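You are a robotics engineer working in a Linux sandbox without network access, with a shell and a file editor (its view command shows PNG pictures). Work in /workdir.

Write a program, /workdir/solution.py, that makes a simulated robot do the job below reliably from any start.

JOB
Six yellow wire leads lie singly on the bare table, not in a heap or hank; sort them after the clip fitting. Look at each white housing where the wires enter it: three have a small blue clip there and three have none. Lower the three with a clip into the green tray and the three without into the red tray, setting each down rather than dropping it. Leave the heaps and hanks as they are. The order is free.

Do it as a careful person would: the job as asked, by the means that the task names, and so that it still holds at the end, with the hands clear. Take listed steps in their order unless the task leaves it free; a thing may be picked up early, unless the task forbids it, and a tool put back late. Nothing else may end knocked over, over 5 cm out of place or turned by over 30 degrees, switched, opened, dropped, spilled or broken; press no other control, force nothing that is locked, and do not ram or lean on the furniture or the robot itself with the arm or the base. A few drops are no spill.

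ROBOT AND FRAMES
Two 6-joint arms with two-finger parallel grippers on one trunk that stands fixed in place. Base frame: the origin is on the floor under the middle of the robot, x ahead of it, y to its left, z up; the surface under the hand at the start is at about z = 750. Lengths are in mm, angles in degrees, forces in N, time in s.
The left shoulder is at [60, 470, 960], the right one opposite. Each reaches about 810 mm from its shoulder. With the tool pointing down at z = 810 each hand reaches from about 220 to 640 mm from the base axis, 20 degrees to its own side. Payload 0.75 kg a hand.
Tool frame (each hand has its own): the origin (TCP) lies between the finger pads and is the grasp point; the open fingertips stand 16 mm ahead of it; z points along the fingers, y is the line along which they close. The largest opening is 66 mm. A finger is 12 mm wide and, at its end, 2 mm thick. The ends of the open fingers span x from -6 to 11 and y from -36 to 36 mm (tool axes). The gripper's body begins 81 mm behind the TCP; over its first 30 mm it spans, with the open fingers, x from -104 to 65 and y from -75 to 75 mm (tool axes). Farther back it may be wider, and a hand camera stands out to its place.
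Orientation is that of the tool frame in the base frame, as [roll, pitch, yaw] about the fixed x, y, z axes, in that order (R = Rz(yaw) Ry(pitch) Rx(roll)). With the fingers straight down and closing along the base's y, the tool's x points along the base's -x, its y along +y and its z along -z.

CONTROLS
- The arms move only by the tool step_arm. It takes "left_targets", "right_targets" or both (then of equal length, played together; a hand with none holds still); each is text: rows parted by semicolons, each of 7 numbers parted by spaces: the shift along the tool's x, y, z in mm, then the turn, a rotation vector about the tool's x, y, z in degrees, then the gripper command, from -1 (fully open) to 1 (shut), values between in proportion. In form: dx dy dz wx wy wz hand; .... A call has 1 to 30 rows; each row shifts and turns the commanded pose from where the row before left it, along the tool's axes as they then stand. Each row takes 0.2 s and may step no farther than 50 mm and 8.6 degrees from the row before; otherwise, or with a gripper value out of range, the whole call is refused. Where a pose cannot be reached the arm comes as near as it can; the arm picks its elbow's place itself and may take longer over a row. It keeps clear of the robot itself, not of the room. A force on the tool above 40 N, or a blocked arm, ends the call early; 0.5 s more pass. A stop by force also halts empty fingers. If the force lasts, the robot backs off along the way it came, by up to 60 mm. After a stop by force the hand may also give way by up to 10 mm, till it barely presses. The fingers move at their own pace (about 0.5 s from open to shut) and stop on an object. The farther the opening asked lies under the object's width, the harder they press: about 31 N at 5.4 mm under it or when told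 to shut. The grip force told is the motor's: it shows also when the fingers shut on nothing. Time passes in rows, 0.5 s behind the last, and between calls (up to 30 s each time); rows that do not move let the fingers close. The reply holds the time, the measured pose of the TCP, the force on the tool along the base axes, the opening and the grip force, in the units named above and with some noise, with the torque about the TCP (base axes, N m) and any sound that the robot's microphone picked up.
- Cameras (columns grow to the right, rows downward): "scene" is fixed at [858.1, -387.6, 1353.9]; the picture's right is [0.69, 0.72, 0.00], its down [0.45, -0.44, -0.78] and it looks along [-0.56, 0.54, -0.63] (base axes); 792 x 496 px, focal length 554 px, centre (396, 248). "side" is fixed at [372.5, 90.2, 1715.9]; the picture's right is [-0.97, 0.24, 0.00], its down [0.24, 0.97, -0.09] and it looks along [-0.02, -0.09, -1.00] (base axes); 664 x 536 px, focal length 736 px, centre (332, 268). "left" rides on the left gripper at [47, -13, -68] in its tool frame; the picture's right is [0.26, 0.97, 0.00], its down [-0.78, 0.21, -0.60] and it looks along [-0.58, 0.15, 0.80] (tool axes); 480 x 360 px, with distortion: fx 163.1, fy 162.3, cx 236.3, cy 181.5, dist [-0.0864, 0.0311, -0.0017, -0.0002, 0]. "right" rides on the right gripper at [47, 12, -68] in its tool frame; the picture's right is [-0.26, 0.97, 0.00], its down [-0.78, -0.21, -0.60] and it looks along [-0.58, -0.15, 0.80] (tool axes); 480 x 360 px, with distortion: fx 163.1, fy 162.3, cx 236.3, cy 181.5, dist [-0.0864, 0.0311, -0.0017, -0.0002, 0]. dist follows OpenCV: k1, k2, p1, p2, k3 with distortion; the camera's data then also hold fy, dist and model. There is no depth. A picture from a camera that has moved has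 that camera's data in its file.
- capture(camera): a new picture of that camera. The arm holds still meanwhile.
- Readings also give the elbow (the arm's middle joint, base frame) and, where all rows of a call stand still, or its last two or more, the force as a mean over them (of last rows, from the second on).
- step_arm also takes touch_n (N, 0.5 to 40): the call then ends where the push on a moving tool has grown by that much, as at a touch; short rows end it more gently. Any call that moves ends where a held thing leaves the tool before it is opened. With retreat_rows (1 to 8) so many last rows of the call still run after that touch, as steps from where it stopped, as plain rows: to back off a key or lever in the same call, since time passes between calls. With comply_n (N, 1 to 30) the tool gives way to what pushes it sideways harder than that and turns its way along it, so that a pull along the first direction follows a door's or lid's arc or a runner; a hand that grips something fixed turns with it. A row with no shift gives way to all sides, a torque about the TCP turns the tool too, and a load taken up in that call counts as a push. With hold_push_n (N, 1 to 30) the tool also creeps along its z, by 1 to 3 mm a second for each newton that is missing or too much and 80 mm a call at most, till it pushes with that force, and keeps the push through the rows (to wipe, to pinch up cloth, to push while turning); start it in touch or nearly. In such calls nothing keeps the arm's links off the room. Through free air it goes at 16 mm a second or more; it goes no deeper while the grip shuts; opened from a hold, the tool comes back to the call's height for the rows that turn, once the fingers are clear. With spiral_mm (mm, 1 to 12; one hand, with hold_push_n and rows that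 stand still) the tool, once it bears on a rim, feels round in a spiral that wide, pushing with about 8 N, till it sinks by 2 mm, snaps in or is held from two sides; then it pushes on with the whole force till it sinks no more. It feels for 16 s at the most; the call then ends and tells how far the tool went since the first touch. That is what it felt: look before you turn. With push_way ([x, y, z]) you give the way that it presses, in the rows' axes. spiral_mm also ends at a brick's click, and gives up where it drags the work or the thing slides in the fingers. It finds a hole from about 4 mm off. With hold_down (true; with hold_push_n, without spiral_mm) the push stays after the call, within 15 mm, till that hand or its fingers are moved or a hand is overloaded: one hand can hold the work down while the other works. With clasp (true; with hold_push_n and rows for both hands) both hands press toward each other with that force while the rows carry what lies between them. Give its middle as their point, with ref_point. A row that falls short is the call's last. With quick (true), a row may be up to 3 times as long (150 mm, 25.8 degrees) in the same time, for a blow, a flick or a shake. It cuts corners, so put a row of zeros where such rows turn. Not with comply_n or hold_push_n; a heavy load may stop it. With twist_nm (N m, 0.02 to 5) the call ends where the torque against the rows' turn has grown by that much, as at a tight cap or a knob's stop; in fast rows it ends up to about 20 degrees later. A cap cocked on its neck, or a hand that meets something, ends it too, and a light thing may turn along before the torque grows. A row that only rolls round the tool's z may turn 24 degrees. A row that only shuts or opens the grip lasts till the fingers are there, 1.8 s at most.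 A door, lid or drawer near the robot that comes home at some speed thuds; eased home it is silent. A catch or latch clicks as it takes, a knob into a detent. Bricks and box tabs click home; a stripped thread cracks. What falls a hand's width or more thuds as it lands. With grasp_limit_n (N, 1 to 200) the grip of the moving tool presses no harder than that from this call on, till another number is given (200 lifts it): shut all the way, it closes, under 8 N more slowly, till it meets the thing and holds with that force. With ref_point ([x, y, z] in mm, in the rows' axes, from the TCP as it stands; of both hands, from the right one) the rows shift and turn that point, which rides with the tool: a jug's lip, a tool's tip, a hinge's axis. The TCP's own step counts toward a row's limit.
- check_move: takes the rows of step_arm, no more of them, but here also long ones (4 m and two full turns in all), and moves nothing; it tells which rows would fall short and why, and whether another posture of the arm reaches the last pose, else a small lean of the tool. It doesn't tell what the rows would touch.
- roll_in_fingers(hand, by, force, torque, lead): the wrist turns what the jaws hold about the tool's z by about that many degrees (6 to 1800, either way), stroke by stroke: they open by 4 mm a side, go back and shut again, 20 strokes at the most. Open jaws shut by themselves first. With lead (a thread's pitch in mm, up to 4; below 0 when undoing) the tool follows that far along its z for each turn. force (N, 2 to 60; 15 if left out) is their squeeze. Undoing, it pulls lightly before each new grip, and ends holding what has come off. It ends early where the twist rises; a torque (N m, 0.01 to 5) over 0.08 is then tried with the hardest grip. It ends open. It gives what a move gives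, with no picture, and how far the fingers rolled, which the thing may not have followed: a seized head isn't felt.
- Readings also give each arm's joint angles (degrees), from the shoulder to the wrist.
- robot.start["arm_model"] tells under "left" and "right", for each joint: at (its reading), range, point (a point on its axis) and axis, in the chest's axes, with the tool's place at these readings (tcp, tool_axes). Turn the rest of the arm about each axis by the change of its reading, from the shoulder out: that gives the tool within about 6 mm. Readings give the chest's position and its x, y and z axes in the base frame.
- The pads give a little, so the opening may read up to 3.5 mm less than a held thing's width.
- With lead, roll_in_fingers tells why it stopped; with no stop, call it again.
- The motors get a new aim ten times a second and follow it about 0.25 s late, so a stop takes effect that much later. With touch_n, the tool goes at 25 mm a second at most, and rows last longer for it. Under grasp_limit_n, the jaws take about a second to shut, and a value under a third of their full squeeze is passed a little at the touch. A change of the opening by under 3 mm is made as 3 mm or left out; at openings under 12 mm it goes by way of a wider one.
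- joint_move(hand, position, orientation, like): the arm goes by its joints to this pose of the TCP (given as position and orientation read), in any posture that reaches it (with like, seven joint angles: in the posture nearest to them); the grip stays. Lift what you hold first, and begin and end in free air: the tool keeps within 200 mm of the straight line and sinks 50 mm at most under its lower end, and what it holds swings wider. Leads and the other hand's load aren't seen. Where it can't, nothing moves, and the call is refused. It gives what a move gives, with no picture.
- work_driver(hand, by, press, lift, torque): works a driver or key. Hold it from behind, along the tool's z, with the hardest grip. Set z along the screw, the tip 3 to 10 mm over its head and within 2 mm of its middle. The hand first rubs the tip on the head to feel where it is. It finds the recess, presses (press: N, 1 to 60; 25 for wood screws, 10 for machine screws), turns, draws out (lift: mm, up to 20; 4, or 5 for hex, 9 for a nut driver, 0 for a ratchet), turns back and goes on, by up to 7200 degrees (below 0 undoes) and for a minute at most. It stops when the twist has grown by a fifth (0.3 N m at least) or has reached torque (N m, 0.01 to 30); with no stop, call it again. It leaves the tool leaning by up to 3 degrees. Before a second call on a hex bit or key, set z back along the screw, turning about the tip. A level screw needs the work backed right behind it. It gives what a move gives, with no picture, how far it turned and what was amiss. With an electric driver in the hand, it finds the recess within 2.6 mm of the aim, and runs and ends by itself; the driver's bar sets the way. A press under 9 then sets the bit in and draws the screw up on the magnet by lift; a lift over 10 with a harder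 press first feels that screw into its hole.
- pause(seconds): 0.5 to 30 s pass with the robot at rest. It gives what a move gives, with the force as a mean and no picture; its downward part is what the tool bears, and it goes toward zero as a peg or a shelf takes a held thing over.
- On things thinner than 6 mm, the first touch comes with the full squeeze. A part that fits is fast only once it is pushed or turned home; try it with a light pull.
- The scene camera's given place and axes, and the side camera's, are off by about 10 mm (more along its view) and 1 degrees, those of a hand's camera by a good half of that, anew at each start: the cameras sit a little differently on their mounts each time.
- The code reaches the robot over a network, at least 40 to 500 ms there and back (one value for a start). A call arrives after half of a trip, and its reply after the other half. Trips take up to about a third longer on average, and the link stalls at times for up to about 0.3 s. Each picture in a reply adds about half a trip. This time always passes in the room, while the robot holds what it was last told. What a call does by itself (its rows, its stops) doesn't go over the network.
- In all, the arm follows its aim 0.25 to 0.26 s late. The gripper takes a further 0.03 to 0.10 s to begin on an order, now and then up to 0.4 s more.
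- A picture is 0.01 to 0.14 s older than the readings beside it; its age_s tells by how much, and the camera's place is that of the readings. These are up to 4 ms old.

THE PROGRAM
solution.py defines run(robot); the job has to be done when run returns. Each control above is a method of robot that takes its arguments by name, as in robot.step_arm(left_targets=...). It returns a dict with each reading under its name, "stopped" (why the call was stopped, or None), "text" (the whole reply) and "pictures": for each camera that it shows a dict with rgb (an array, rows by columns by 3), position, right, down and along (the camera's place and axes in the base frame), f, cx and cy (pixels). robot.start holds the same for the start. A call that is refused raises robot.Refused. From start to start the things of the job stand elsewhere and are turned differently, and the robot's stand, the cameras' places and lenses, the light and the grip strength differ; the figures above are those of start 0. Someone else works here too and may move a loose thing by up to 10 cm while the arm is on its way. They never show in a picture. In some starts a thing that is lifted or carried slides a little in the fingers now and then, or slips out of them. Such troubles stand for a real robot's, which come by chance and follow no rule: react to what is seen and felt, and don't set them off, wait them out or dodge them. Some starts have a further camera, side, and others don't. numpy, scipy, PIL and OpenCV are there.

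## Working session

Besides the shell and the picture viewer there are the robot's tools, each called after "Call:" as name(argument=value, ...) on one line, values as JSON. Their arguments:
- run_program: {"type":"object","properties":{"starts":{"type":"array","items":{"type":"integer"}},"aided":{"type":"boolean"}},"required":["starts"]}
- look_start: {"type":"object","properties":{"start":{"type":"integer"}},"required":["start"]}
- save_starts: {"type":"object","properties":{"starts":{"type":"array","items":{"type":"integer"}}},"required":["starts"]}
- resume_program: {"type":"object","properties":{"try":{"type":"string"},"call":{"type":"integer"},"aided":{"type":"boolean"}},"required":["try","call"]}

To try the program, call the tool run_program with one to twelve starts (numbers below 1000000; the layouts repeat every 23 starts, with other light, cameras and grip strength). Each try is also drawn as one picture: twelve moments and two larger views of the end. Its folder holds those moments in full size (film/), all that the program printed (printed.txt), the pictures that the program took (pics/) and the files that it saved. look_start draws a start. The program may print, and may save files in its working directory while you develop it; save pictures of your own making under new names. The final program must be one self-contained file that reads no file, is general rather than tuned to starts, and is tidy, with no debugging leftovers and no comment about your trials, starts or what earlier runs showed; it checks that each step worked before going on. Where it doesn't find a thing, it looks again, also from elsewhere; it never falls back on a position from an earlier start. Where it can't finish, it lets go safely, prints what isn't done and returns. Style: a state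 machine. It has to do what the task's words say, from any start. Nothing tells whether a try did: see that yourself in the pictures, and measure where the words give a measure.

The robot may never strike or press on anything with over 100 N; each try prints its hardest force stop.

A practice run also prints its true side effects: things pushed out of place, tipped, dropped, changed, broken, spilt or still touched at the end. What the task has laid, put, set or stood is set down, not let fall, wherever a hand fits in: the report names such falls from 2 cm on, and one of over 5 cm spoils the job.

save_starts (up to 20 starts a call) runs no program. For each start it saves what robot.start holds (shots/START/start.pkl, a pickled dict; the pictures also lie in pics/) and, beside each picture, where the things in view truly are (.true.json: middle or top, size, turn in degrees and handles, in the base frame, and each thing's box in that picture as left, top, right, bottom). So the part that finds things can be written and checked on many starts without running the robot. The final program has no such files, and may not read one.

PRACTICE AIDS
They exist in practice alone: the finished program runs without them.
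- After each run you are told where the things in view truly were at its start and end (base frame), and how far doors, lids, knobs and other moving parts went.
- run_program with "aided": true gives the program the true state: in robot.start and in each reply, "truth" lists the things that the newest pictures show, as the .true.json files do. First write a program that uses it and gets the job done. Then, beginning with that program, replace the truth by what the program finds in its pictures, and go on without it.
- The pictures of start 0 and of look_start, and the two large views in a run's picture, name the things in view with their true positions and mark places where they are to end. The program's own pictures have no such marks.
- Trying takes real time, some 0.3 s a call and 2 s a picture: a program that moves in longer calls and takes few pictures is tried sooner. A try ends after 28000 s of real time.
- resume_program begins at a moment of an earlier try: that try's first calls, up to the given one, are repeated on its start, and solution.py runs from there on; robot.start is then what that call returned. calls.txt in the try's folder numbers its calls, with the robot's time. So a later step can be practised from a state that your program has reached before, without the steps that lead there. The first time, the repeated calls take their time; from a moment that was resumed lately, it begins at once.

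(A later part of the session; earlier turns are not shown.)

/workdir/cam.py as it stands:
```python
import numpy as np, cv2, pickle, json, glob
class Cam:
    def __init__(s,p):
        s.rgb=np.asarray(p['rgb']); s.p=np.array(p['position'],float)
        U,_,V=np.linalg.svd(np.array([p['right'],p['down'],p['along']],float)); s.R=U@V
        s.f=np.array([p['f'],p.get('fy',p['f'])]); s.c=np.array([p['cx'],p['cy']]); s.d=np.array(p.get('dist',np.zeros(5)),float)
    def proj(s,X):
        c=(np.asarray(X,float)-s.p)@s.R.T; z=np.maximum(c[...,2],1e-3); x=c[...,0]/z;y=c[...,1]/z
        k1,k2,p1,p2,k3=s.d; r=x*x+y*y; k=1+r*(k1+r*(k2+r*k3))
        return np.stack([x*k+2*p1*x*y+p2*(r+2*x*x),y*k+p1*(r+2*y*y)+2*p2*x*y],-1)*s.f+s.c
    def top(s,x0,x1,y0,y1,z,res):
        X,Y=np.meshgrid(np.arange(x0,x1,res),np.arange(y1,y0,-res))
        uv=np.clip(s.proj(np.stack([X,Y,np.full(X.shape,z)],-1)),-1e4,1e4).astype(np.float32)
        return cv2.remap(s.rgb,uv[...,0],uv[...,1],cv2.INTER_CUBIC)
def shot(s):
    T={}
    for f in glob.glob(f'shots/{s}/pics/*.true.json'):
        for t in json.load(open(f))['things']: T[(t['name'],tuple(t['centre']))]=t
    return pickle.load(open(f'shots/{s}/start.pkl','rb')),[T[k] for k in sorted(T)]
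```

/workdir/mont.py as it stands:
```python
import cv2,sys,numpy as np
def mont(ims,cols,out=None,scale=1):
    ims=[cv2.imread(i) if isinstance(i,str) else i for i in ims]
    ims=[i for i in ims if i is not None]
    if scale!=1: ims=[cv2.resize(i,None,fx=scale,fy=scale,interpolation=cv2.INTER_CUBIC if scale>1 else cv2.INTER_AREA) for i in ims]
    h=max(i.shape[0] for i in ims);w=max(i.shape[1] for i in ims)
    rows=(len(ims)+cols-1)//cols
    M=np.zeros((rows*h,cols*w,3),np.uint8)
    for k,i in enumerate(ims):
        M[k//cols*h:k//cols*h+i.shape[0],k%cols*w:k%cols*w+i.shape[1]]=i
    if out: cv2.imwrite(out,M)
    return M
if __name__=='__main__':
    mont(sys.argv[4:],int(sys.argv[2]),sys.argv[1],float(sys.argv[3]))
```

View /workdir/v/a.png

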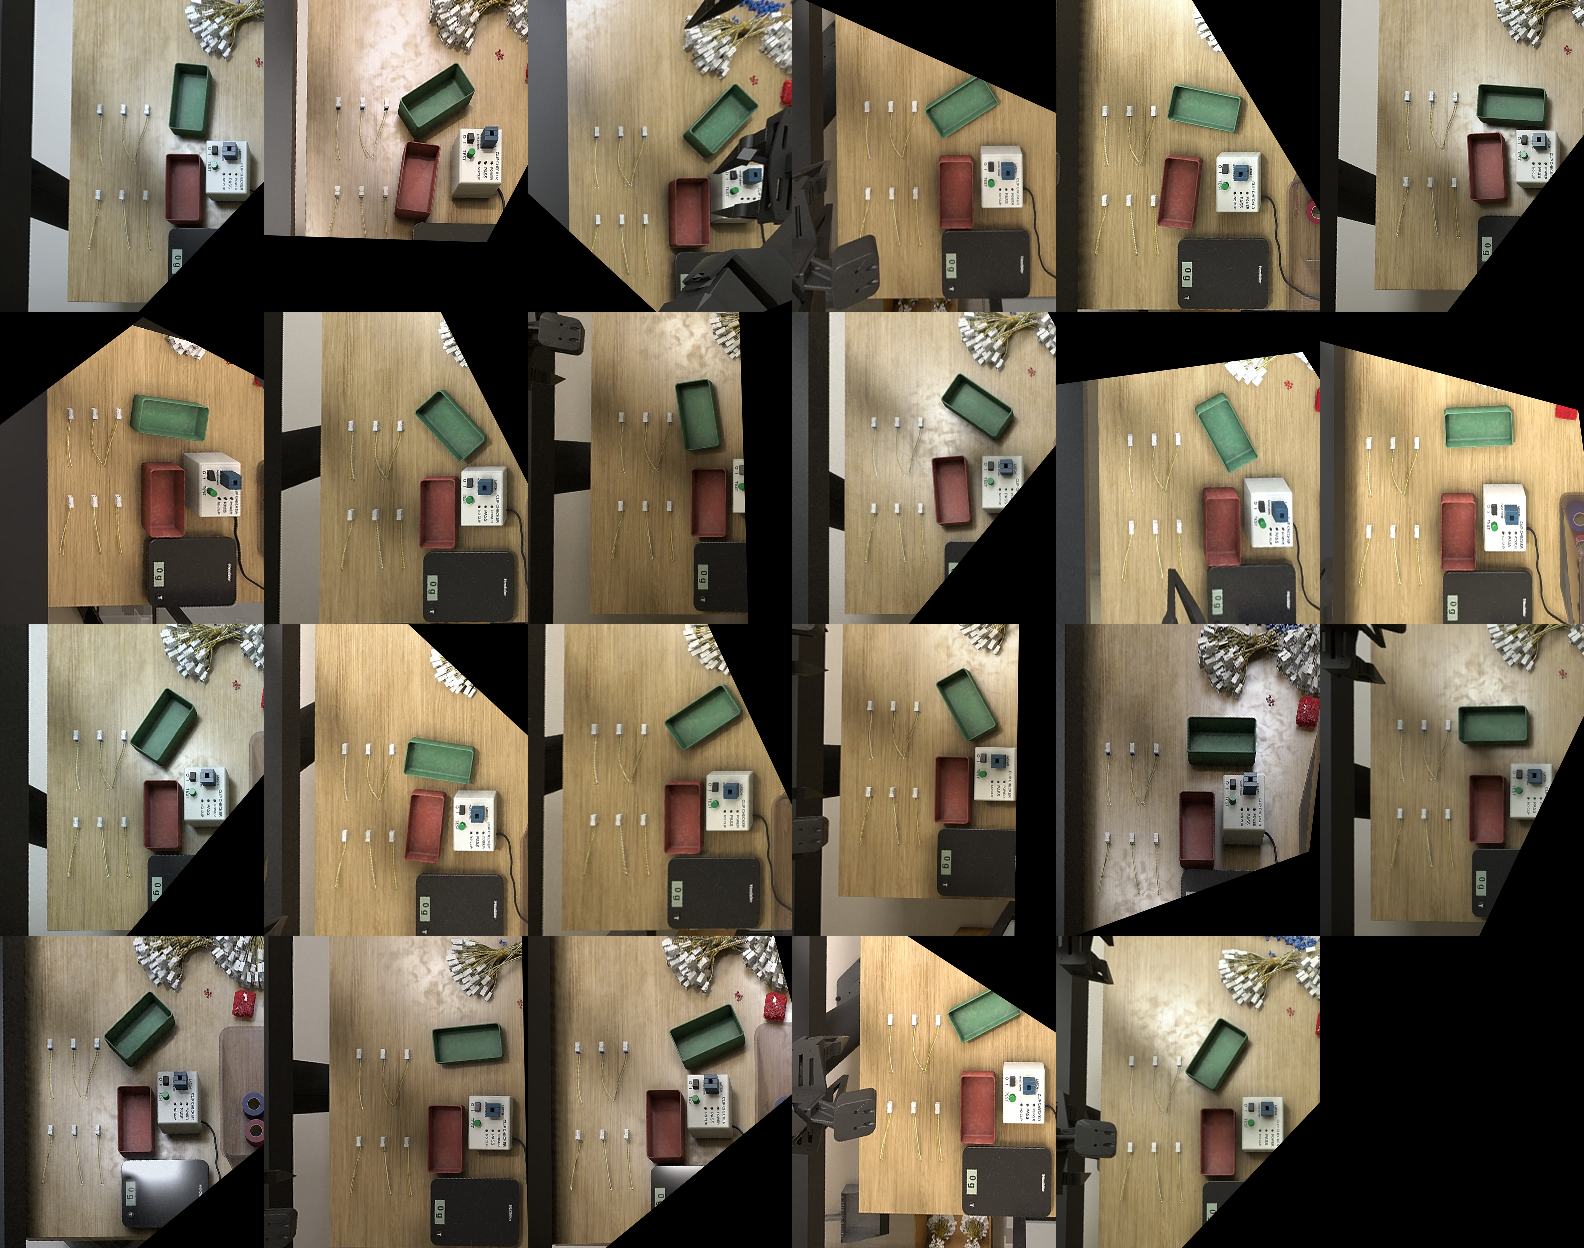

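View /workdir/v/b.png

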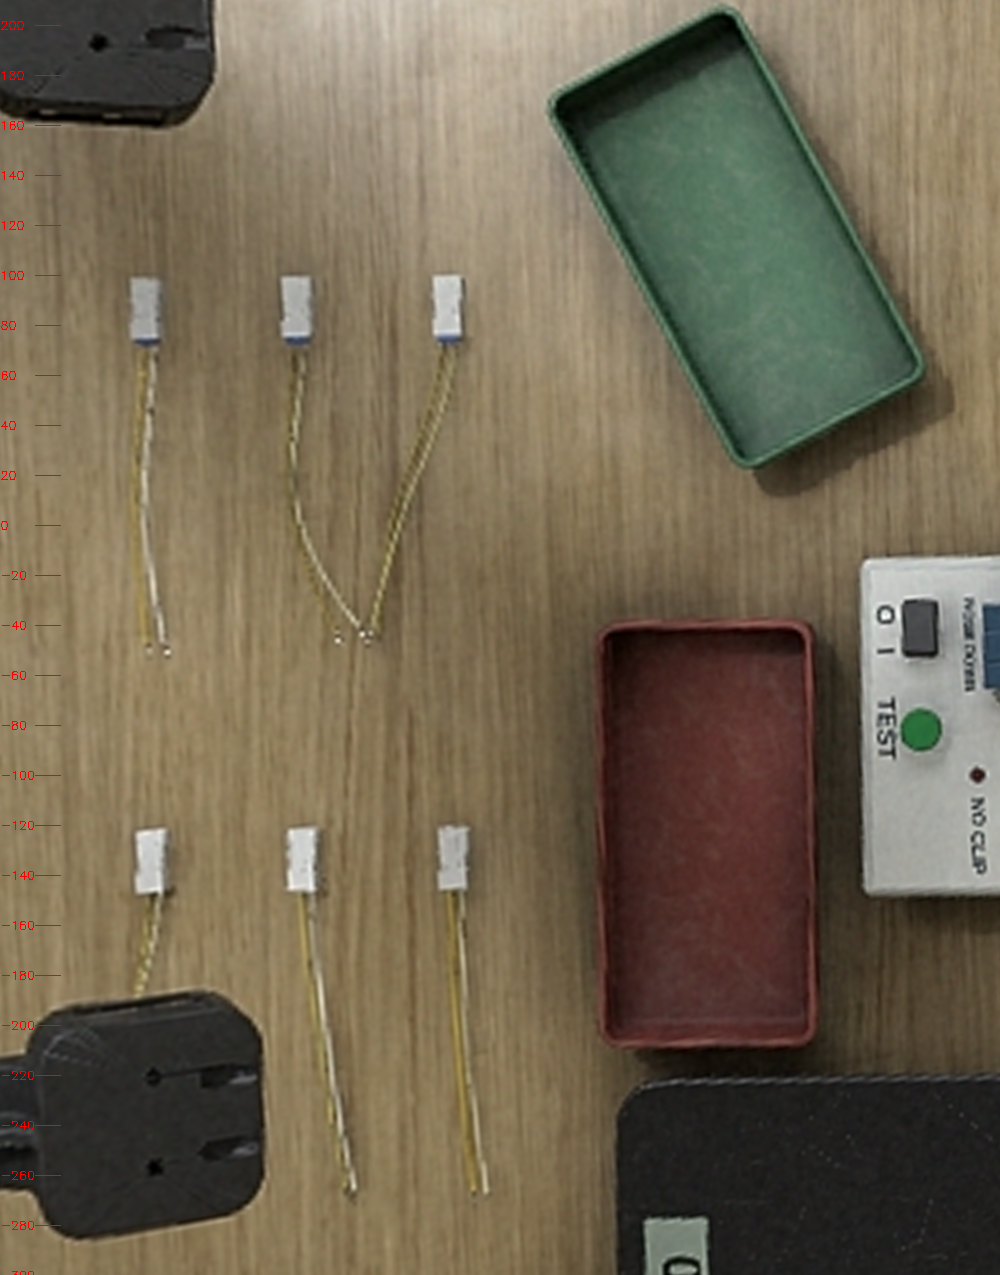

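```bash
cd /workdir && cat > exp_head.py <<'E'
import numpy as np, pickle, cv2
from scipy.spatial.transform import Rotation as Rot
LOG=[]
def pose(r,h):
    return np.array(r[h+'_position'],float), Rot.from_euler('xyz',r[h+'_orientation'],degrees=True).as_matrix()
def down(yaw,pitch=0,roll=0):
    return Rot.from_euler('xyz',[180+roll,pitch,yaw],degrees=True).as_matrix()
def rows(p0,R0,p1,R1,g,step=40,turn=8,hold=0):
    rv=Rot.from_matrix(R0.T@R1).as_rotvec(degrees=True)
    n=int(max(1,np.ceil(np.linalg.norm(p1-p0)/step),np.ceil(np.linalg.norm(rv)/turn)))
    out=[];R=R0
    for i in range(n):
        d=R.T@(p1-p0)/n
        out.append([*d,*(rv/n),g]); R=R@Rot.from_rotvec(rv/n,degrees=True).as_matrix()
    out+= [[0]*6+[g]]*hold
    return '; '.join(' '.join('%.3f'%v for v in r) for r in out)
class X:
    def __init__(s,robot):
        s.robot=robot; s.C={h:pose(robot.start,h) for h in ('left','right')}; LOG.append(('start',robot.start)); s.r=robot.start
    def note(s,tag,r,h):
        LOG.append((tag,r)); s.r=r
        p,R=pose(r,h)
        print(tag,'t',r['clock'],'at',p,'err',np.round(p-s.C[h][0],1),np.round(Rot.from_matrix(R@s.C[h][1].T).as_rotvec(degrees=True),1),r[h+'_contact_force'],(r['stopped'] or '')[:20])
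    def go(s,h,p,R,w=66,hold=0,step=40,**k):
        p0,R0=s.C[h]; s.C[h]=(np.array(p,float),R)
        r=s.robot.step_arm(**{h+'_targets':rows(p0,R0,*s.C[h],1-w/33,hold=hold,step=step)},**k)
        s.note(f'go {h} {np.round(p,1)}',r,h)
        if r['stopped']:
            d=s.C[h][0]-p0; d/=np.linalg.norm(d)
            s.C[h]=(p0+d*((pose(r,h)[0]-p0)@d),R)
    def cap(s,c): LOG.append(('cap',s.robot.capture(camera=c)))
def run(robot):
    try: exp(X(robot),robot)
    finally: pickle.dump(LOG,open('log.pkl','wb'))
E
cat exp_head.py > solution.py; cat >> solution.py <<'E'
def exp(x,robot):
    T=robot.start['truth']
    L=np.array([t['centre'] for t in T if 'finished' in t['name']]); m=L.mean(0)
    x.go('left',[330,400,1020],down(180))
    for h,sg in (('right',-1),('left',1)):
        c=np.array([m[0],m[1]+sg*110,0])
        for d,yaw,pitch,roll in (([-30,-sg*60,920],180,0,0),([-30,-sg*60,920],180,-25,0),([0,-50,920],-90,0,0),([0,-60,900],-90,15,0),([0,-30,880],-90,-15,0),([0,-40,870],-90,0,12),([0,-40,850],-90,0,0)):
            x.go(h,c+d,down(yaw,pitch,roll)); x.cap(h)
        for dx,pitch in ((0,0),(0,15),(50,0)):
            x.go(h,c+[dx,50,815],down(-90,pitch),w=20)
            x.go(h,c+[dx,50,785],down(-90,pitch),w=20)
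            x.go(h,c+[dx,50,735],down(-90,pitch),w=20,step=4,touch_n=4)
            x.go(h,c+[dx,50,830],down(-90,pitch),w=20)
        x.go(h,c+[0,50,930],down(-90))
        x.go(h,[330,sg*400,1020],down(180))
    x.cap('scene')
E
```

```text
(no output)
```

Call:
run_program(starts=[1,3,9], aided=true)

```text
start 1: the program ran to its end; ended at 72 s after 58 calls; force stops 0; side effects: none; picture: runs/006_start1/film.png
truly, at the start (base frame, mm): finished wire lead middle [400.0, 132.0, 754.0], turned 0.0 degrees; pass tray middle [518.0, 126.0, 763.0], turned 34.0 degrees; finished wire lead middle [400.0, -88.0, 754.0], turned 0.0 degrees; rework tray middle [475.0, -72.0, 763.0], turned 83.0 degrees; finished wire lead middle [340.0, 132.0, 754.0], turned 0.0 degrees; finished wire lead middle [340.0, -88.0, 754.0], turned 0.0 degrees; finished wire lead middle [280.0, 132.0, 754.0], turned 0.0 degrees; finished wire lead middle [280.0, -88.0, 754.0], turned 0.0 degrees; checker test key middle [588.0, -35.0, 794.0], slid to -0.0 (shut 0.0, open 3.0); checker power switch middle [588.0, 3.0, 791.0], turned to -12.0 degrees (shut -12.0, open 12.0); parts scale tare button middle [489.0, -314.0, 769.0], slid to -0.0 (shut 0.0, open 2.0)
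truly, at the end (base frame, mm): finished wire lead middle [400.0, 132.0, 754.0], turned 0.0 degrees; pass tray middle [518.0, 126.0, 763.0], turned 34.0 degrees; finished wire lead middle [400.0, -88.0, 754.0], turned 0.0 degrees; rework tray middle [503.0, -60.0, 763.0], turned 82.0 degrees; finished wire lead middle [340.0, 132.0, 754.0], turned 0.0 degrees; finished wire lead middle [340.0, -88.0, 754.0], turned 0.0 degrees; finished wire lead middle [280.0, 132.0, 754.0], turned 0.0 degrees; finished wire lead middle [280.0, -88.0, 754.0], turned 0.0 degrees; parts scale tare button middle [489.0, -314.0, 769.0], slid to -0.0 (shut 0.0, open 2.0); flexible wire lead middle [575.0, 310.0, 783.0], turned 122.0 degrees; banded lead hank middle [611.0, 342.0, 769.0], turned -90.0 degrees; flexible wire lead middle [601.0, 310.0, 775.0], turned 135.0 degrees; parts scale middle [575.0, -259.0, 759.0], turned -90.0 degrees; retainer clip middle [340.0, 122.0, 755.0], turned 0.0 degrees; retainer clip middle [280.0, 122.0, 755.0], turned 0.0 degrees; retainer clip middle [626.0, 477.0, 771.0], turned 53.0 degrees
truly, parts that move: checker test key slides from 0 (shut) to 3 (open) mm: -0 at the start, -0 to -0 on the way, -0 at the end; checker power switch turns from -12 (shut) to 12 (open) degrees: -12 at the start, -12 to -12 on the way, -12 at the end; parts scale tare button slides from 0 (shut) to 2 (open) mm: -0 at the start, -0 to -0 on the way, -0 at the end
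-397.1 1009.4] err [  3.1   2.9 -10.6] [ 2.5 -0.9  0.9] [13.9, 4.9, 2.8] 
go left [310.  72. 920.] t 37.7 at [309.2  75.  918.1] err [-0.8  3.  -1.9] [0.1 0.4 0.1] [-9.8, 15.0, -2.3] 
go left [310.  72. 920.] t 39.5 at [308.9  72.5 917. ] err [-1.1  0.5 -3. ] [ 0.3 -0.  -0.1] [-13.3, 16.5, -2.6] 
go left [340.  82. 920.] t 43.0 at [338.5  84.9 901. ] err [ -1.5   2.9 -19. ] [ 1.6  2.1 -0.3] [-2.0, 3.8, -6.1] 
go left [340.  72. 900.] t 44.6 at [339.8  72.6 897. ] err [-0.2  0.6 -3. ] [-0.1  0.8  0.1] [-11.9, 21.7, -2.6] 
go left [340. 102. 880.] t 46.5 at [337.4 102.  863.5] err [ -2.6   0.  -16.5] [ 1.8  1.8 -0.3] [11.5, -13.7, -3.7] 
go left [340.  92. 870.] t 48.1 at [337.8  93.6 867.1] err [-2.2  1.6 -2.9] [-0.3  0.8  0.3] [-8.4, 13.8, 0.3] 
go left [340.  92. 850.] t 49.5 at [337.2  93.2 848.4] err [-2.8  1.2 -1.6] [ 0.2  0.2 -0.3] [-11.9, 14.0, 0.7] 
go left [340. 182. 815.] t 51.1 at [336.  181.9 801.9] err [ -4.   -0.1 -13.1] [ 1.3  1.8 -0.1] [10.7, -11.4, -6.6] 
go left [340. 182. 785.] t 52.0 at [340.  178.5 788.2] err [ 0.  -3.5  3.2] [-0.3  0.3 -0.1] [1.2, -3.1, 5.3] 
go left [340. 182. 735.] t 54.3 at [340.1 178.8 765.8] err [ 0.1 -3.2 30.8] [-0.2  0.1 -0.1] [0.4, -0.7, 1.2] stopped in row 8 (le
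go left [340. 182. 830.] t 55.4 at [336.4 182.2 818.1] err [ -3.6   0.2 -11.9] [ 0.6  1.5 -0.1] [-1.8, 1.6, -9.1] 
go left [340. 182. 815.] t 56.5 at [340.4 180.2 818.8] err [ 0.4 -1.8  3.8] [-1.2  0.  -0.1] [-9.1, 12.8, 1.2] 
go left [340. 182. 785.] t 57.6 at [341.8 178.1 791.1] err [ 1.8 -3.9  6.1] [-0.9 -0.2  0. ] [-2.4, 4.4, 4.6] 
go left [340. 182. 735.] t 59.9 at [341.1 178.7 771. ] err [ 1.1 -3.3 36. ] [-0.4  0.1  0. ] [-1.7, 2.7, -1.5] stopped in row 8 (le
go left [340. 182. 830.] t 61.0 at [336.9 184.2 817.3] err [ -3.1   2.2 -12.7] [1.1 1.1 0.3] [-0.8, 1.8, -8.6] 
go left [390. 182. 815.] t 62.1 at [387.3 179.5 810.9] err [-2.7 -2.5 -4.1] [0.7 0.8 0. ] [7.4, -8.2, -1.6] 
go left [390. 182. 785.] t 63.2 at [391.9 175.8 793. ] err [ 1.9 -6.2  8. ] [-0.8 -0.4  0.1] [2.0, -2.2, 5.1] 
go left [390. 182. 735.] t 65.8 at [392.5 175.7 765.6] err [ 2.5 -6.3 30.6] [-0.9 -0.4  0. ] [3.4, -4.2, 1.9] stopped in row 9 (le
go left [390. 182. 830.] t 66.9 at [387.  180.4 816.7] err [ -3.   -1.6 -13.3] [0.1 0.9 0. ] [-1.4, 0.9, -8.1] 
go left [340. 182. 930.] t 68.2 at [343.2 179.1 920.5] err [ 3.2 -2.9 -9.5] [-0.2  0.2  0.2] [9.9, -8.6, -4.0] 
go left [ 330  400 1020] t 71.3 at [ 333.   395.9 1013.3] err [ 3.  -4.1 -6.7] [-1.2 -0.2  0.3] [12.2, -4.3, 0.4]

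start 3: the program ran to its end; ended at 71 s after 58 calls; force stops 0; side effects: none; picture: runs/006_start3/film.png
truly, at the start (base frame, mm): finished wire lead middle [400.0, 132.0, 754.0], turned 0.0 degrees; pass tray middle [518.0, 139.0, 763.0], turned -148.0 degrees; finished wire lead middle [400.0, -88.0, 754.0], turned 0.0 degrees; rework tray middle [503.0, -77.0, 763.0], turned -90.0 degrees; finished wire lead middle [340.0, 132.0, 754.0], turned 0.0 degrees; finished wire lead middle [340.0, -88.0, 754.0], turned 0.0 degrees; finished wire lead middle [280.0, 132.0, 754.0], turned 0.0 degrees; finished wire lead middle [280.0, -88.0, 754.0], turned 0.0 degrees; flexible wire lead middle [575.0, 310.0, 783.0], turned 122.0 degrees; checker power switch middle [588.0, 3.0, 791.0], turned to -12.0 degrees (shut -12.0, open 12.0); checker test key middle [588.0, -35.0, 794.0], slid to -0.0 (shut 0.0, open 3.0); flexible wire lead middle [601.0, 310.0, 775.0], turned 135.0 degrees; parts scale tare button middle [489.0, -314.0, 769.0], slid to -0.0 (shut 0.0, open 2.0); banded lead hank middle [611.0, 342.0, 769.0], turned -90.0 degrees
truly, at the end (base frame, mm): finished wire lead middle [400.0, 132.0, 754.0], turned 0.0 degrees; pass tray middle [518.0, 139.0, 763.0], turned -148.0 degrees; finished wire lead middle [400.0, -88.0, 754.0], turned 0.0 degrees; rework tray middle [503.0, -77.0, 763.0], turned -90.0 degrees; finished wire lead middle [340.0, 132.0, 754.0], turned 0.0 degrees; finished wire lead middle [340.0, -88.0, 754.0], turned 0.0 degrees; finished wire lead middle [280.0, 132.0, 754.0], turned 0.0 degrees; finished wire lead middle [280.0, -88.0, 754.0], turned 0.0 degrees; parts scale tare button middle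 [489.0, -314.0, 769.0], slid to -0.0 (shut 0.0, open 2.0); flexible wire lead middle [575.0, 310.0, 783.0], turned 122.0 degrees; banded lead hank middle [611.0, 342.0, 769.0], turned -90.0 degrees; flexible wire lead middle [601.0, 310.0, 775.0], turned 135.0 degrees; parts scale middle [575.0, -259.0, 759.0], turned -90.0 degrees; retainer clip middle [685.0, 441.0, 756.0], turned 109.0 degrees
truly, parts that move: checker power switch turns from -12 (shut) to 12 (open) degrees: -12 at the start, -12 to -12 on the way, -12 at the end; checker test key slides from 0 (shut) to 3 (open) mm: -0 at the start, -0 to -0 on the way, -0 at the end; parts scale tare button slides from 0 (shut) to 2 (open) mm: -0 at the start, -0 to -0 on the way, -0 at the end
1] err [ 4.5  5.6 -6.9] [ 1.9 -0.4  1. ] [14.2, 3.4, 3.5] 
go left [310.  72. 920.] t 37.5 at [309.7  74.4 920.4] err [-0.3  2.4  0.4] [ 0.   0.5 -0.1] [-9.9, 16.2, -2.3] 
go left [310.  72. 920.] t 39.4 at [309.7  71.7 919.4] err [-0.3 -0.3 -0.6] [0.2 0.4 0. ] [-16.5, 18.2, -2.6] 
go left [340.  82. 920.] t 42.8 at [340.3  83.7 902.7] err [  0.3   1.7 -17.3] [ 1.5  1.8 -0.2] [6.0, -7.7, -4.2] 
go left [340.  72. 900.] t 44.1 at [339.8  73.  898.3] err [-0.2  1.  -1.7] [-0.2  0.9  0.2] [-12.1, 21.2, -2.8] 
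go left [340. 102. 880.] t 46.0 at [339.9 101.2 865.7] err [ -0.1  -0.8 -14.3] [ 1.7  1.9 -0.3] [12.7, -14.8, -5.1] 
go left [340.  92. 870.] t 47.6 at [339.6  94.4 868.4] err [-0.4  2.4 -1.6] [-0.3  0.8  0.3] [-10.0, 15.7, -1.2] 
go left [340.  92. 850.] t 48.9 at [338.8  92.3 849. ] err [-1.2  0.3 -1. ] [-0.   0.3 -0. ] [-12.2, 14.8, 1.4] 
go left [340. 182. 815.] t 50.5 at [337.3 179.8 803.4] err [ -2.7  -2.2 -11.6] [ 1.2  2.  -0.1] [11.6, -13.2, -7.3] 
go left [340. 182. 785.] t 51.4 at [342.5 177.6 790.2] err [ 2.5 -4.4  5.2] [-0.5  0.4 -0.1] [2.5, -3.5, 4.7] 
go left [340. 182. 735.] t 53.8 at [342.2 178.4 765.3] err [ 2.2 -3.6 30.3] [-0.5  0.4 -0.1] [-2.6, 2.1, 0.9] stopped in row 9 (le
go left [340. 182. 830.] t 54.9 at [338.4 182.9 817. ] err [ -1.6   0.9 -13. ] [ 0.6  1.7 -0.2] [-2.5, 1.6, -9.3] 
go left [340. 182. 815.] t 55.9 at [343.8 179.6 818.5] err [ 3.8 -2.4  3.5] [-1.2 -0.1 -0. ] [-10.5, 13.6, 2.5] 
go left [340. 182. 785.] t 56.8 at [345.6 177.2 793.4] err [ 5.6 -4.8  8.4] [-1.  -0.3  0. ] [1.8, 0.7, 5.5] 
go left [340. 182. 735.] t 58.7 at [345.1 176.8 776.5] err [ 5.1 -5.2 41.5] [-0.9 -0.2  0.1] [1.0, -0.6, -3.8] stopped in row 5 (le
go left [340. 182. 830.] t 59.8 at [342.1 180.7 820.6] err [ 2.1 -1.3 -9.4] [ 0.2  0.7 -0. ] [-1.8, 1.7, -8.3] 
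go left [390. 182. 815.] t 60.9 at [393.3 176.4 814.9] err [ 3.3 -5.6 -0.1] [-0.1  0.3 -0. ] [8.2, -8.3, -3.3] 
go left [390. 182. 785.] t 61.9 at [398.5 172.4 799.4] err [ 8.5 -9.6 14.4] [-1.7 -1.1  0.2] [3.3, -2.7, 5.0] 
go left [390. 182. 735.] t 64.7 at [398.4 172.7 765.8] err [ 8.4 -9.3 30.8] [-1.6 -0.9  0.2] [-3.7, 3.1, -0.5] stopped in row 10 (l
go left [390. 182. 830.] t 65.7 at [392.4 177.7 815.3] err [  2.4  -4.3 -14.7] [-0.5  0.4  0.1] [-2.8, 2.4, -10.1] 
go left [340. 182. 930.] t 67.0 at [349.  176.6 921.2] err [ 9.  -5.4 -8.8] [-1.2 -0.5  0.4] [12.2, -11.2, -1.4] 
go left [ 330  400 1020] t 70.2 at [ 335.1  395.6 1009.3] err [  5.1  -4.4 -10.7] [-1.8 -0.5  0.3] [12.2, -5.0, 1.3]

start 9: the program ran to its end; ended at 78 s after 58 calls; force stops 0; side effects: none; picture: runs/006_start9/film.png
truly, at the start (base frame, mm): finished wire lead middle [400.0, 132.0, 754.0], turned 0.0 degrees; pass tray middle [549.0, 163.0, 763.0], turned -35.0 degrees; finished wire lead middle [400.0, -88.0, 754.0], turned 0.0 degrees; rework tray middle [484.0, -48.0, 763.0], turned -86.0 degrees; finished wire lead middle [340.0, 132.0, 754.0], turned 0.0 degrees; finished wire lead middle [340.0, -88.0, 754.0], turned 0.0 degrees; finished wire lead middle [280.0, 132.0, 754.0], turned 0.0 degrees; finished wire lead middle [280.0, -88.0, 754.0], turned 0.0 degrees; flexible wire lead middle [575.0, 310.0, 783.0], turned 122.0 degrees; flexible wire lead middle [601.0, 310.0, 775.0], turned 135.0 degrees; banded lead hank middle [611.0, 342.0, 769.0], turned -90.0 degrees; retainer clip middle [630.0, 414.0, 754.0], turned 90.0 degrees; retainer clip middle [588.0, 474.0, 760.0], turned 62.0 degrees; retainer clip middle [593.0, 478.0, 764.0],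 turned -26.0 degrees; retainer clip middle [574.0, 482.0, 752.0], turned 170.0 degrees; retainer clip middle [640.0, 410.0, 752.0], turned -80.0 degrees
truly, at the end (base frame, mm): finished wire lead middle [400.0, 132.0, 754.0], turned 0.0 degrees; pass tray middle [549.0, 163.0, 763.0], turned -35.0 degrees; finished wire lead middle [400.0, -88.0, 754.0], turned 0.0 degrees; rework tray middle [484.0, -48.0, 763.0], turned -86.0 degrees; finished wire lead middle [340.0, 132.0, 754.0], turned 0.0 degrees; finished wire lead middle [340.0, -88.0, 754.0], turned 0.0 degrees; finished wire lead middle [280.0, 132.0, 754.0], turned 0.0 degrees; finished wire lead middle [280.0, -88.0, 754.0], turned 0.0 degrees; parts scale tare button middle [489.0, -314.0, 769.0], slid to -0.0 (shut 0.0, open 2.0); flexible wire lead middle [575.0, 310.0, 783.0], turned 122.0 degrees; banded lead hank middle [611.0, 342.0, 769.0], turned -90.0 degrees; retainer clip middle [574.0, 482.0, 752.0], turned 170.0 degrees; retainer clip middle [588.0, 474.0, 760.0], turned 62.0 degrees; retainer clip middle [593.0, 478.0, 764.0], turned -26.0 degrees; flexible wire lead middle [601.0, 310.0, 775.0], turned 135.0 degrees; retainer clip middle [589.0, 519.0, 771.0], turned 23.0 degrees
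truly, parts that move: checker test key slides from 0 (shut) to 3 (open) mm: -0 at the start, -0 to -0 on the way, -0 at the end; checker power switch turns from -12 (shut) to 12 (open) degrees: -12 at the start, -12 to -12 on the way, -12 at the end; parts scale tare button slides from 0 (shut) to 2 (open) mm: -0 at the start, -0 to -0 on the way, -0 at the end
 t 37.8 at [ 332.8 -397.  1018.5] err [ 2.8  3.  -1.5] [1.2 0.3 0.6] [12.1, 3.0, 2.2] 
go left [310.  72. 920.] t 40.5 at [309.4  72.  917.5] err [-0.6  0.  -2.5] [0.5 0.3 0.1] [-8.6, 14.1, -2.3] 
go left [310.  72. 920.] t 42.6 at [308.8  72.9 916.9] err [-1.2  0.9 -3.1] [ 0.6 -0.4  0.2] [-14.5, 16.0, -1.0] 
go left [340.  82. 920.] t 46.4 at [337.3  85.5 902.1] err [ -2.7   3.5 -17.9] [ 1.8  1.6 -0.1] [-1.7, 3.1, -8.0] 
go left [340.  72. 900.] t 48.2 at [338.3  73.1 897.3] err [-1.7  1.1 -2.7] [-0.1  0.4  0.2] [-9.6, 17.7, -1.9] 
go left [340. 102. 880.] t 50.5 at [336.4 104.8 863.2] err [ -3.6   2.8 -16.8] [ 2.1  1.3 -0.2] [11.2, -13.3, -3.9] 
go left [340.  92. 870.] t 52.5 at [337.2  95.1 868.1] err [-2.8  3.1 -1.9] [-0.   0.3  0.2] [-8.4, 13.1, -0.3] 
go left [340.  92. 850.] t 54.3 at [336.4  94.1 847.1] err [-3.6  2.1 -2.9] [ 0.2 -0.4 -0. ] [-10.5, 13.4, 0.6] 
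go left [340. 182. 815.] t 56.3 at [335.6 178.7 802.5] err [ -4.4  -3.3 -12.5] [1.6 1.3 0.2] [9.7, -11.4, -6.3] 
go left [340. 182. 785.] t 57.3 at [339.9 177.2 786.5] err [-0.1 -4.8  1.5] [ 0.  -0.2  0.2] [1.1, -3.4, 5.3] 
go left [340. 182. 735.] t 59.7 at [339.4 179.2 767.7] err [-0.6 -2.8 32.7] [-0.1 -0.3  0. ] [-2.5, 3.8, 1.2] stopped in row 8 (le
go left [340. 182. 830.] t 61.0 at [335.3 183.7 819.1] err [ -4.7   1.7 -10.9] [1.1 0.8 0.2] [0.2, -0.3, -8.9] 
go left [340. 182. 815.] t 62.2 at [338.  179.4 820. ] err [-2.  -2.6  5. ] [-1.1 -0.7  0.2] [-8.2, 11.0, 1.4] 
go left [340. 182. 785.] t 63.3 at [339.1 178.3 790.6] err [-0.9 -3.7  5.6] [-0.6 -0.6  0.1] [-1.9, 0.3, 5.3] 
go left [340. 182. 735.] t 65.1 at [337.7 179.7 777.5] err [-2.3 -2.3 42.5] [ 0.  -0.1  0.3] [-1.9, 1.6, -2.9] stopped in row 5 (le
go left [340. 182. 830.] t 66.3 at [335.4 184.2 822.3] err [-4.6  2.2 -7.7] [1.1 0.6 0.4] [-0.2, 0.5, -8.6] 
go left [390. 182. 815.] t 67.6 at [385.3 178.5 813.9] err [-4.7 -3.5 -1.1] [0.9 0.4 0.2] [8.5, -9.6, -2.8] 
go left [390. 182. 785.] t 68.7 at [389.6 174.6 798.1] err [-0.4 -7.4 13.1] [-0.6 -0.7  0.3] [0.9, -2.0, 5.3] 
go left [390. 182. 735.] t 70.9 at [389.4 177.9 773.6] err [-0.6 -4.1 38.6] [-0.1 -0.1  0.3] [2.4, -1.7, -4.3] stopped in row 7 (le
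go left [390. 182. 830.] t 72.2 at [386.2 180.9 820.2] err [-3.8 -1.1 -9.8] [1.  1.1 0.3] [-0.4, 0.8, -8.9] 
go left [340. 182. 930.] t 73.6 at [341.2 176.3 922.6] err [ 1.2 -5.7 -7.4] [0.4 0.3 0.3] [10.8, -9.8, -2.8] 
go left [ 330  400 1020] t 76.8 at [ 327.6  396.5 1021.7] err [-2.4 -3.5  1.7] [-0.4  0.4  0.2] [10.4, -3.1, -0.4]
```

```bash
cd /workdir; for s in 1 3 9; do grep -h "stopped" runs/006_start$s/printed.txt; done; python3 - <<'E'
import pickle,cv2
from mont import mont
ims=[]
for s in (1,3,9):
    L=pickle.load(open(f'runs/006_start{s}/log.pkl','rb'))
    a=[list(r['pictures'].values())[0]['rgb'][...,::-1] for t,r in L[1:] if t=='cap']
    ims+=[a[i] for i in {1:(0,1,2,9),3:(7,8,3,12),9:(0,8,6,10)}[s]]
mont(ims,4,'v/a.png',.85)
E
```

```text
go right [340. -38. 735.] t 19.8 at [340.1 -37.1 782.7] err [ 0.1  0.9 47.7] [-0.   0.1  0.1] [-7.7, -11.1, -1.7] stopped in row 4 (ri
go right [340. -38. 735.] t 25.4 at [342.7 -33.2 769.4] err [ 2.7  4.8 34.4] [ 0.7 -0.8  0.2] [-0.2, -1.0, -2.6] stopped in row 8 (ri
go right [390. -38. 735.] t 29.9 at [393.8 -28.7 790.3] err [ 3.8  9.3 55.3] [ 1.7 -1.1  0.3] [7.7, 9.2, -0.4] stopped in row 3 (ri
go left [340. 182. 735.] t 54.3 at [340.1 178.8 765.8] err [ 0.1 -3.2 30.8] [-0.2  0.1 -0.1] [0.4, -0.7, 1.2] stopped in row 8 (le
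go left [340. 182. 735.] t 59.9 at [341.1 178.7 771. ] err [ 1.1 -3.3 36. ] [-0.4  0.1  0. ] [-1.7, 2.7, -1.5] stopped in row 8 (le
go left [390. 182. 735.] t 65.8 at [392.5 175.7 765.6] err [ 2.5 -6.3 30.6] [-0.9 -0.4  0. ] [3.4, -4.2, 1.9] stopped in row 9 (le
go right [340. -38. 735.] t 18.9 at [340.6 -38.8 781.9] err [ 0.6 -0.8 46.9] [-0.3  0.3 -0.1] [-0.6, -0.7, -2.4] stopped in row 4 (ri
go right [340. -38. 735.] t 24.8 at [342.5 -34.3 768.1] err [ 2.5  3.7 33.1] [ 0.5 -0.4  0.2] [1.5, -0.4, 1.2] stopped in row 11 (r
go right [390. -38. 735.] t 29.4 at [392.  -29.9 786.6] err [ 2.   8.1 51.6] [ 1.1 -0.5  0.3] [4.1, 3.9, -1.9] stopped in row 4 (ri
go left [340. 182. 735.] t 53.8 at [342.2 178.4 765.3] err [ 2.2 -3.6 30.3] [-0.5  0.4 -0.1] [-2.6, 2.1, 0.9] stopped in row 9 (le
go left [340. 182. 735.] t 58.7 at [345.1 176.8 776.5] err [ 5.1 -5.2 41.5] [-0.9 -0.2  0.1] [1.0, -0.6, -3.8] stopped in row 5 (le
go left [390. 182. 735.] t 64.7 at [398.4 172.7 765.8] err [ 8.4 -9.3 30.8] [-1.6 -0.9  0.2] [-3.7, 3.1, -0.5] stopped in row 10 (l
go right [340. -38. 735.] t 21.4 at [339.3 -36.9 786. ] err [-0.7  1.1 51. ] [ 0.2 -0.1  0.2] [7.7, 11.8, -3.6] stopped in row 3 (ri
go right [340. -38. 735.] t 27.0 at [338.6 -37.  781. ] err [-1.4  1.  46. ] [0.  0.  0.1] [5.2, 7.6, -4.7] stopped in row 5 (ri
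go right [390. -38. 735.] t 32.0 at [391.1 -35.6 790.7] err [ 1.1  2.4 55.7] [ 0.3 -0.1  0.1] [2.1, 1.7, -2.1] stopped in row 3 (ri
go left [340. 182. 735.] t 59.7 at [339.4 179.2 767.7] err [-0.6 -2.8 32.7] [-0.1 -0.3  0. ] [-2.5, 3.8, 1.2] stopped in row 8 (le
go left [340. 182. 735.] t 65.1 at [337.7 179.7 777.5] err [-2.3 -2.3 42.5] [ 0.  -0.1  0.3] [-1.9, 1.6, -2.9] stopped in row 5 (le
go left [390. 182. 735.] t 70.9 at [389.4 177.9 773.6] err [-0.6 -4.1 38.6] [-0.1 -0.1  0.3] [2.4, -1.7, -4.3] stopped in row 7 (le
```

View /workdir/v/a.png

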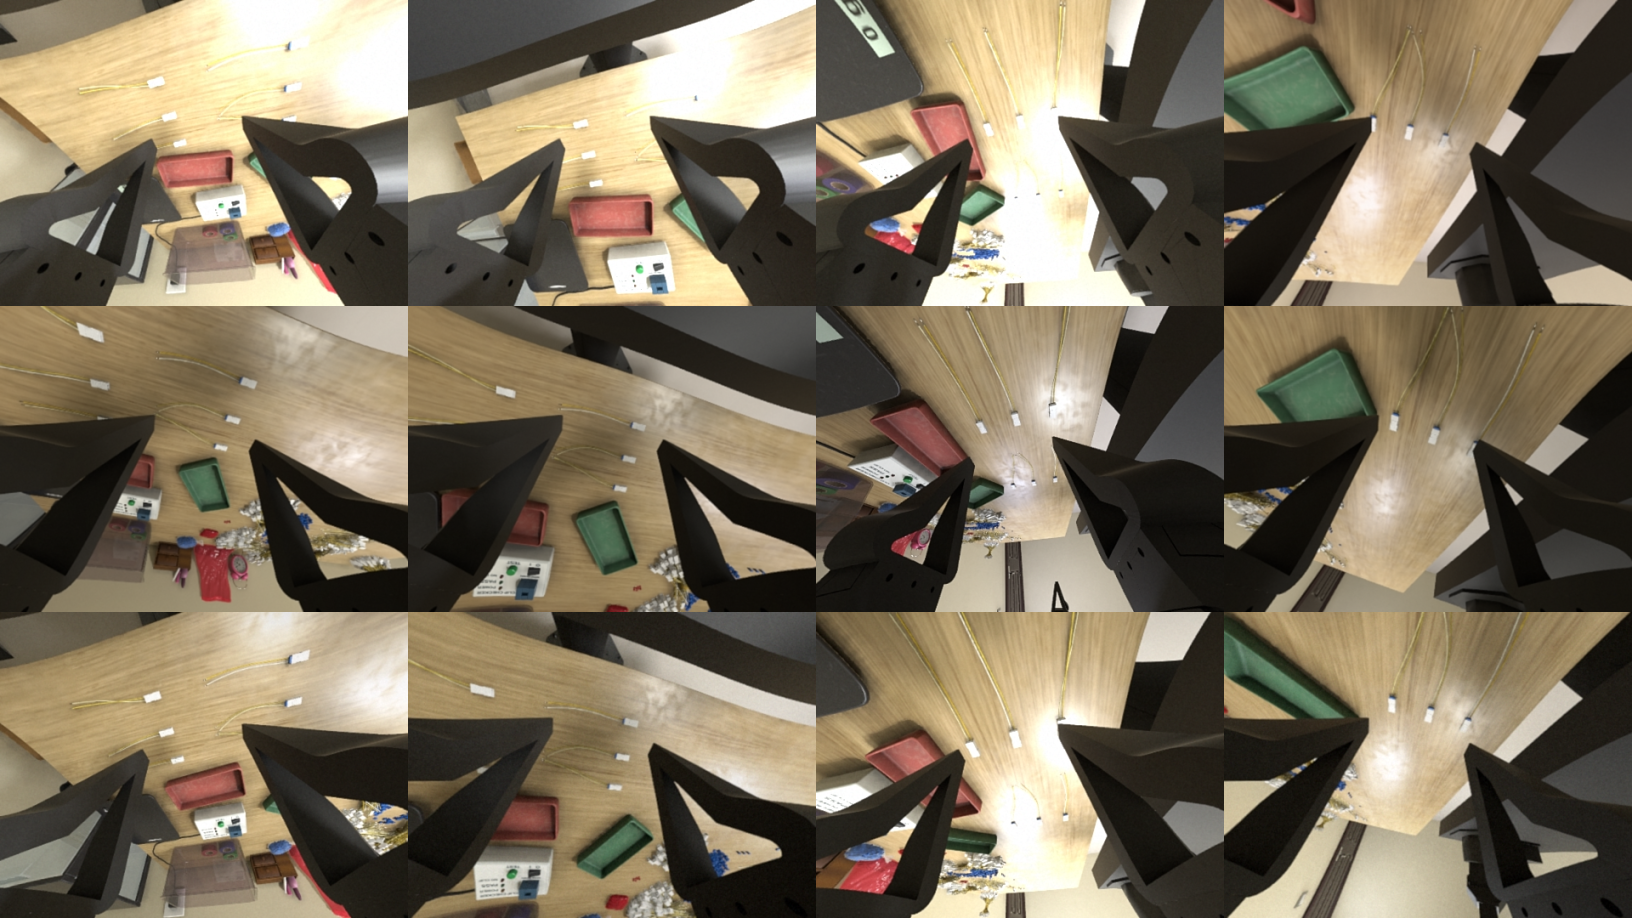

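```bash
cd /workdir && cat >> cam.py <<'E'
def rz(a):
    a=np.radians(a); return np.array([[np.cos(a),-np.sin(a),0],[np.sin(a),np.cos(a),0],[0,0,1]])
def rounded(L,W,r,z):
    P=[]
    for k,(sx,sy) in enumerate(((1,1),(-1,1),(-1,-1),(1,-1))):
        for a in np.radians(np.linspace(0,90,5)+90*k): P.append([sx*(L/2-r)+r*np.cos(a),sy*(W/2-r)+r*np.sin(a),z])
    return np.array(P)
def solid(t):
    if 'tray' in t['name']: return np.r_[rounded(166,85,8,13),rounded(162,81,7,-13)]@rz(t['yaw']).T+t['centre']
    if 'finished' in t['name']: return np.array([[x,y,z] for x in(-5.5,5.5) for y in (-12,12) for z in (-4,4)])@rz(t['yaw']).T+t['centre']
def overlay(c,T,k=2,col=(255,0,255),im=None):
    if im is None: im=cv2.resize(c.rgb[...,::-1],None,fx=k,fy=k,interpolation=cv2.INTER_CUBIC)
    for t in T:
        P=solid(t)
        if P is None or ((P-c.p)@c.R[2]).min()<10: continue
        cv2.polylines(im,[cv2.convexHull((np.clip((c.proj(P)+.5)*k-.5,-5e3,5e3)*16).astype(np.int32))],True,col,1,cv2.LINE_AA,4)
    return im
E
python3 - <<'E'
from cam import *
from mont import mont
ims=[]
for s in (1,3,9):
    L=pickle.load(open(f'runs/006_start{s}/log.pkl','rb'))
    a=[overlay(Cam(list(r['pictures'].values())[0]),r['truth'])[20:560,180:740] for t,r in L[1:] if t=='cap']
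    ims+=[a[i] for i in {1:(0,7,9),3:(0,8,3),9:(0,8,10)}[s]]
mont(ims,3,'v/a.png',.9)
E
```

```text
(no output)
```

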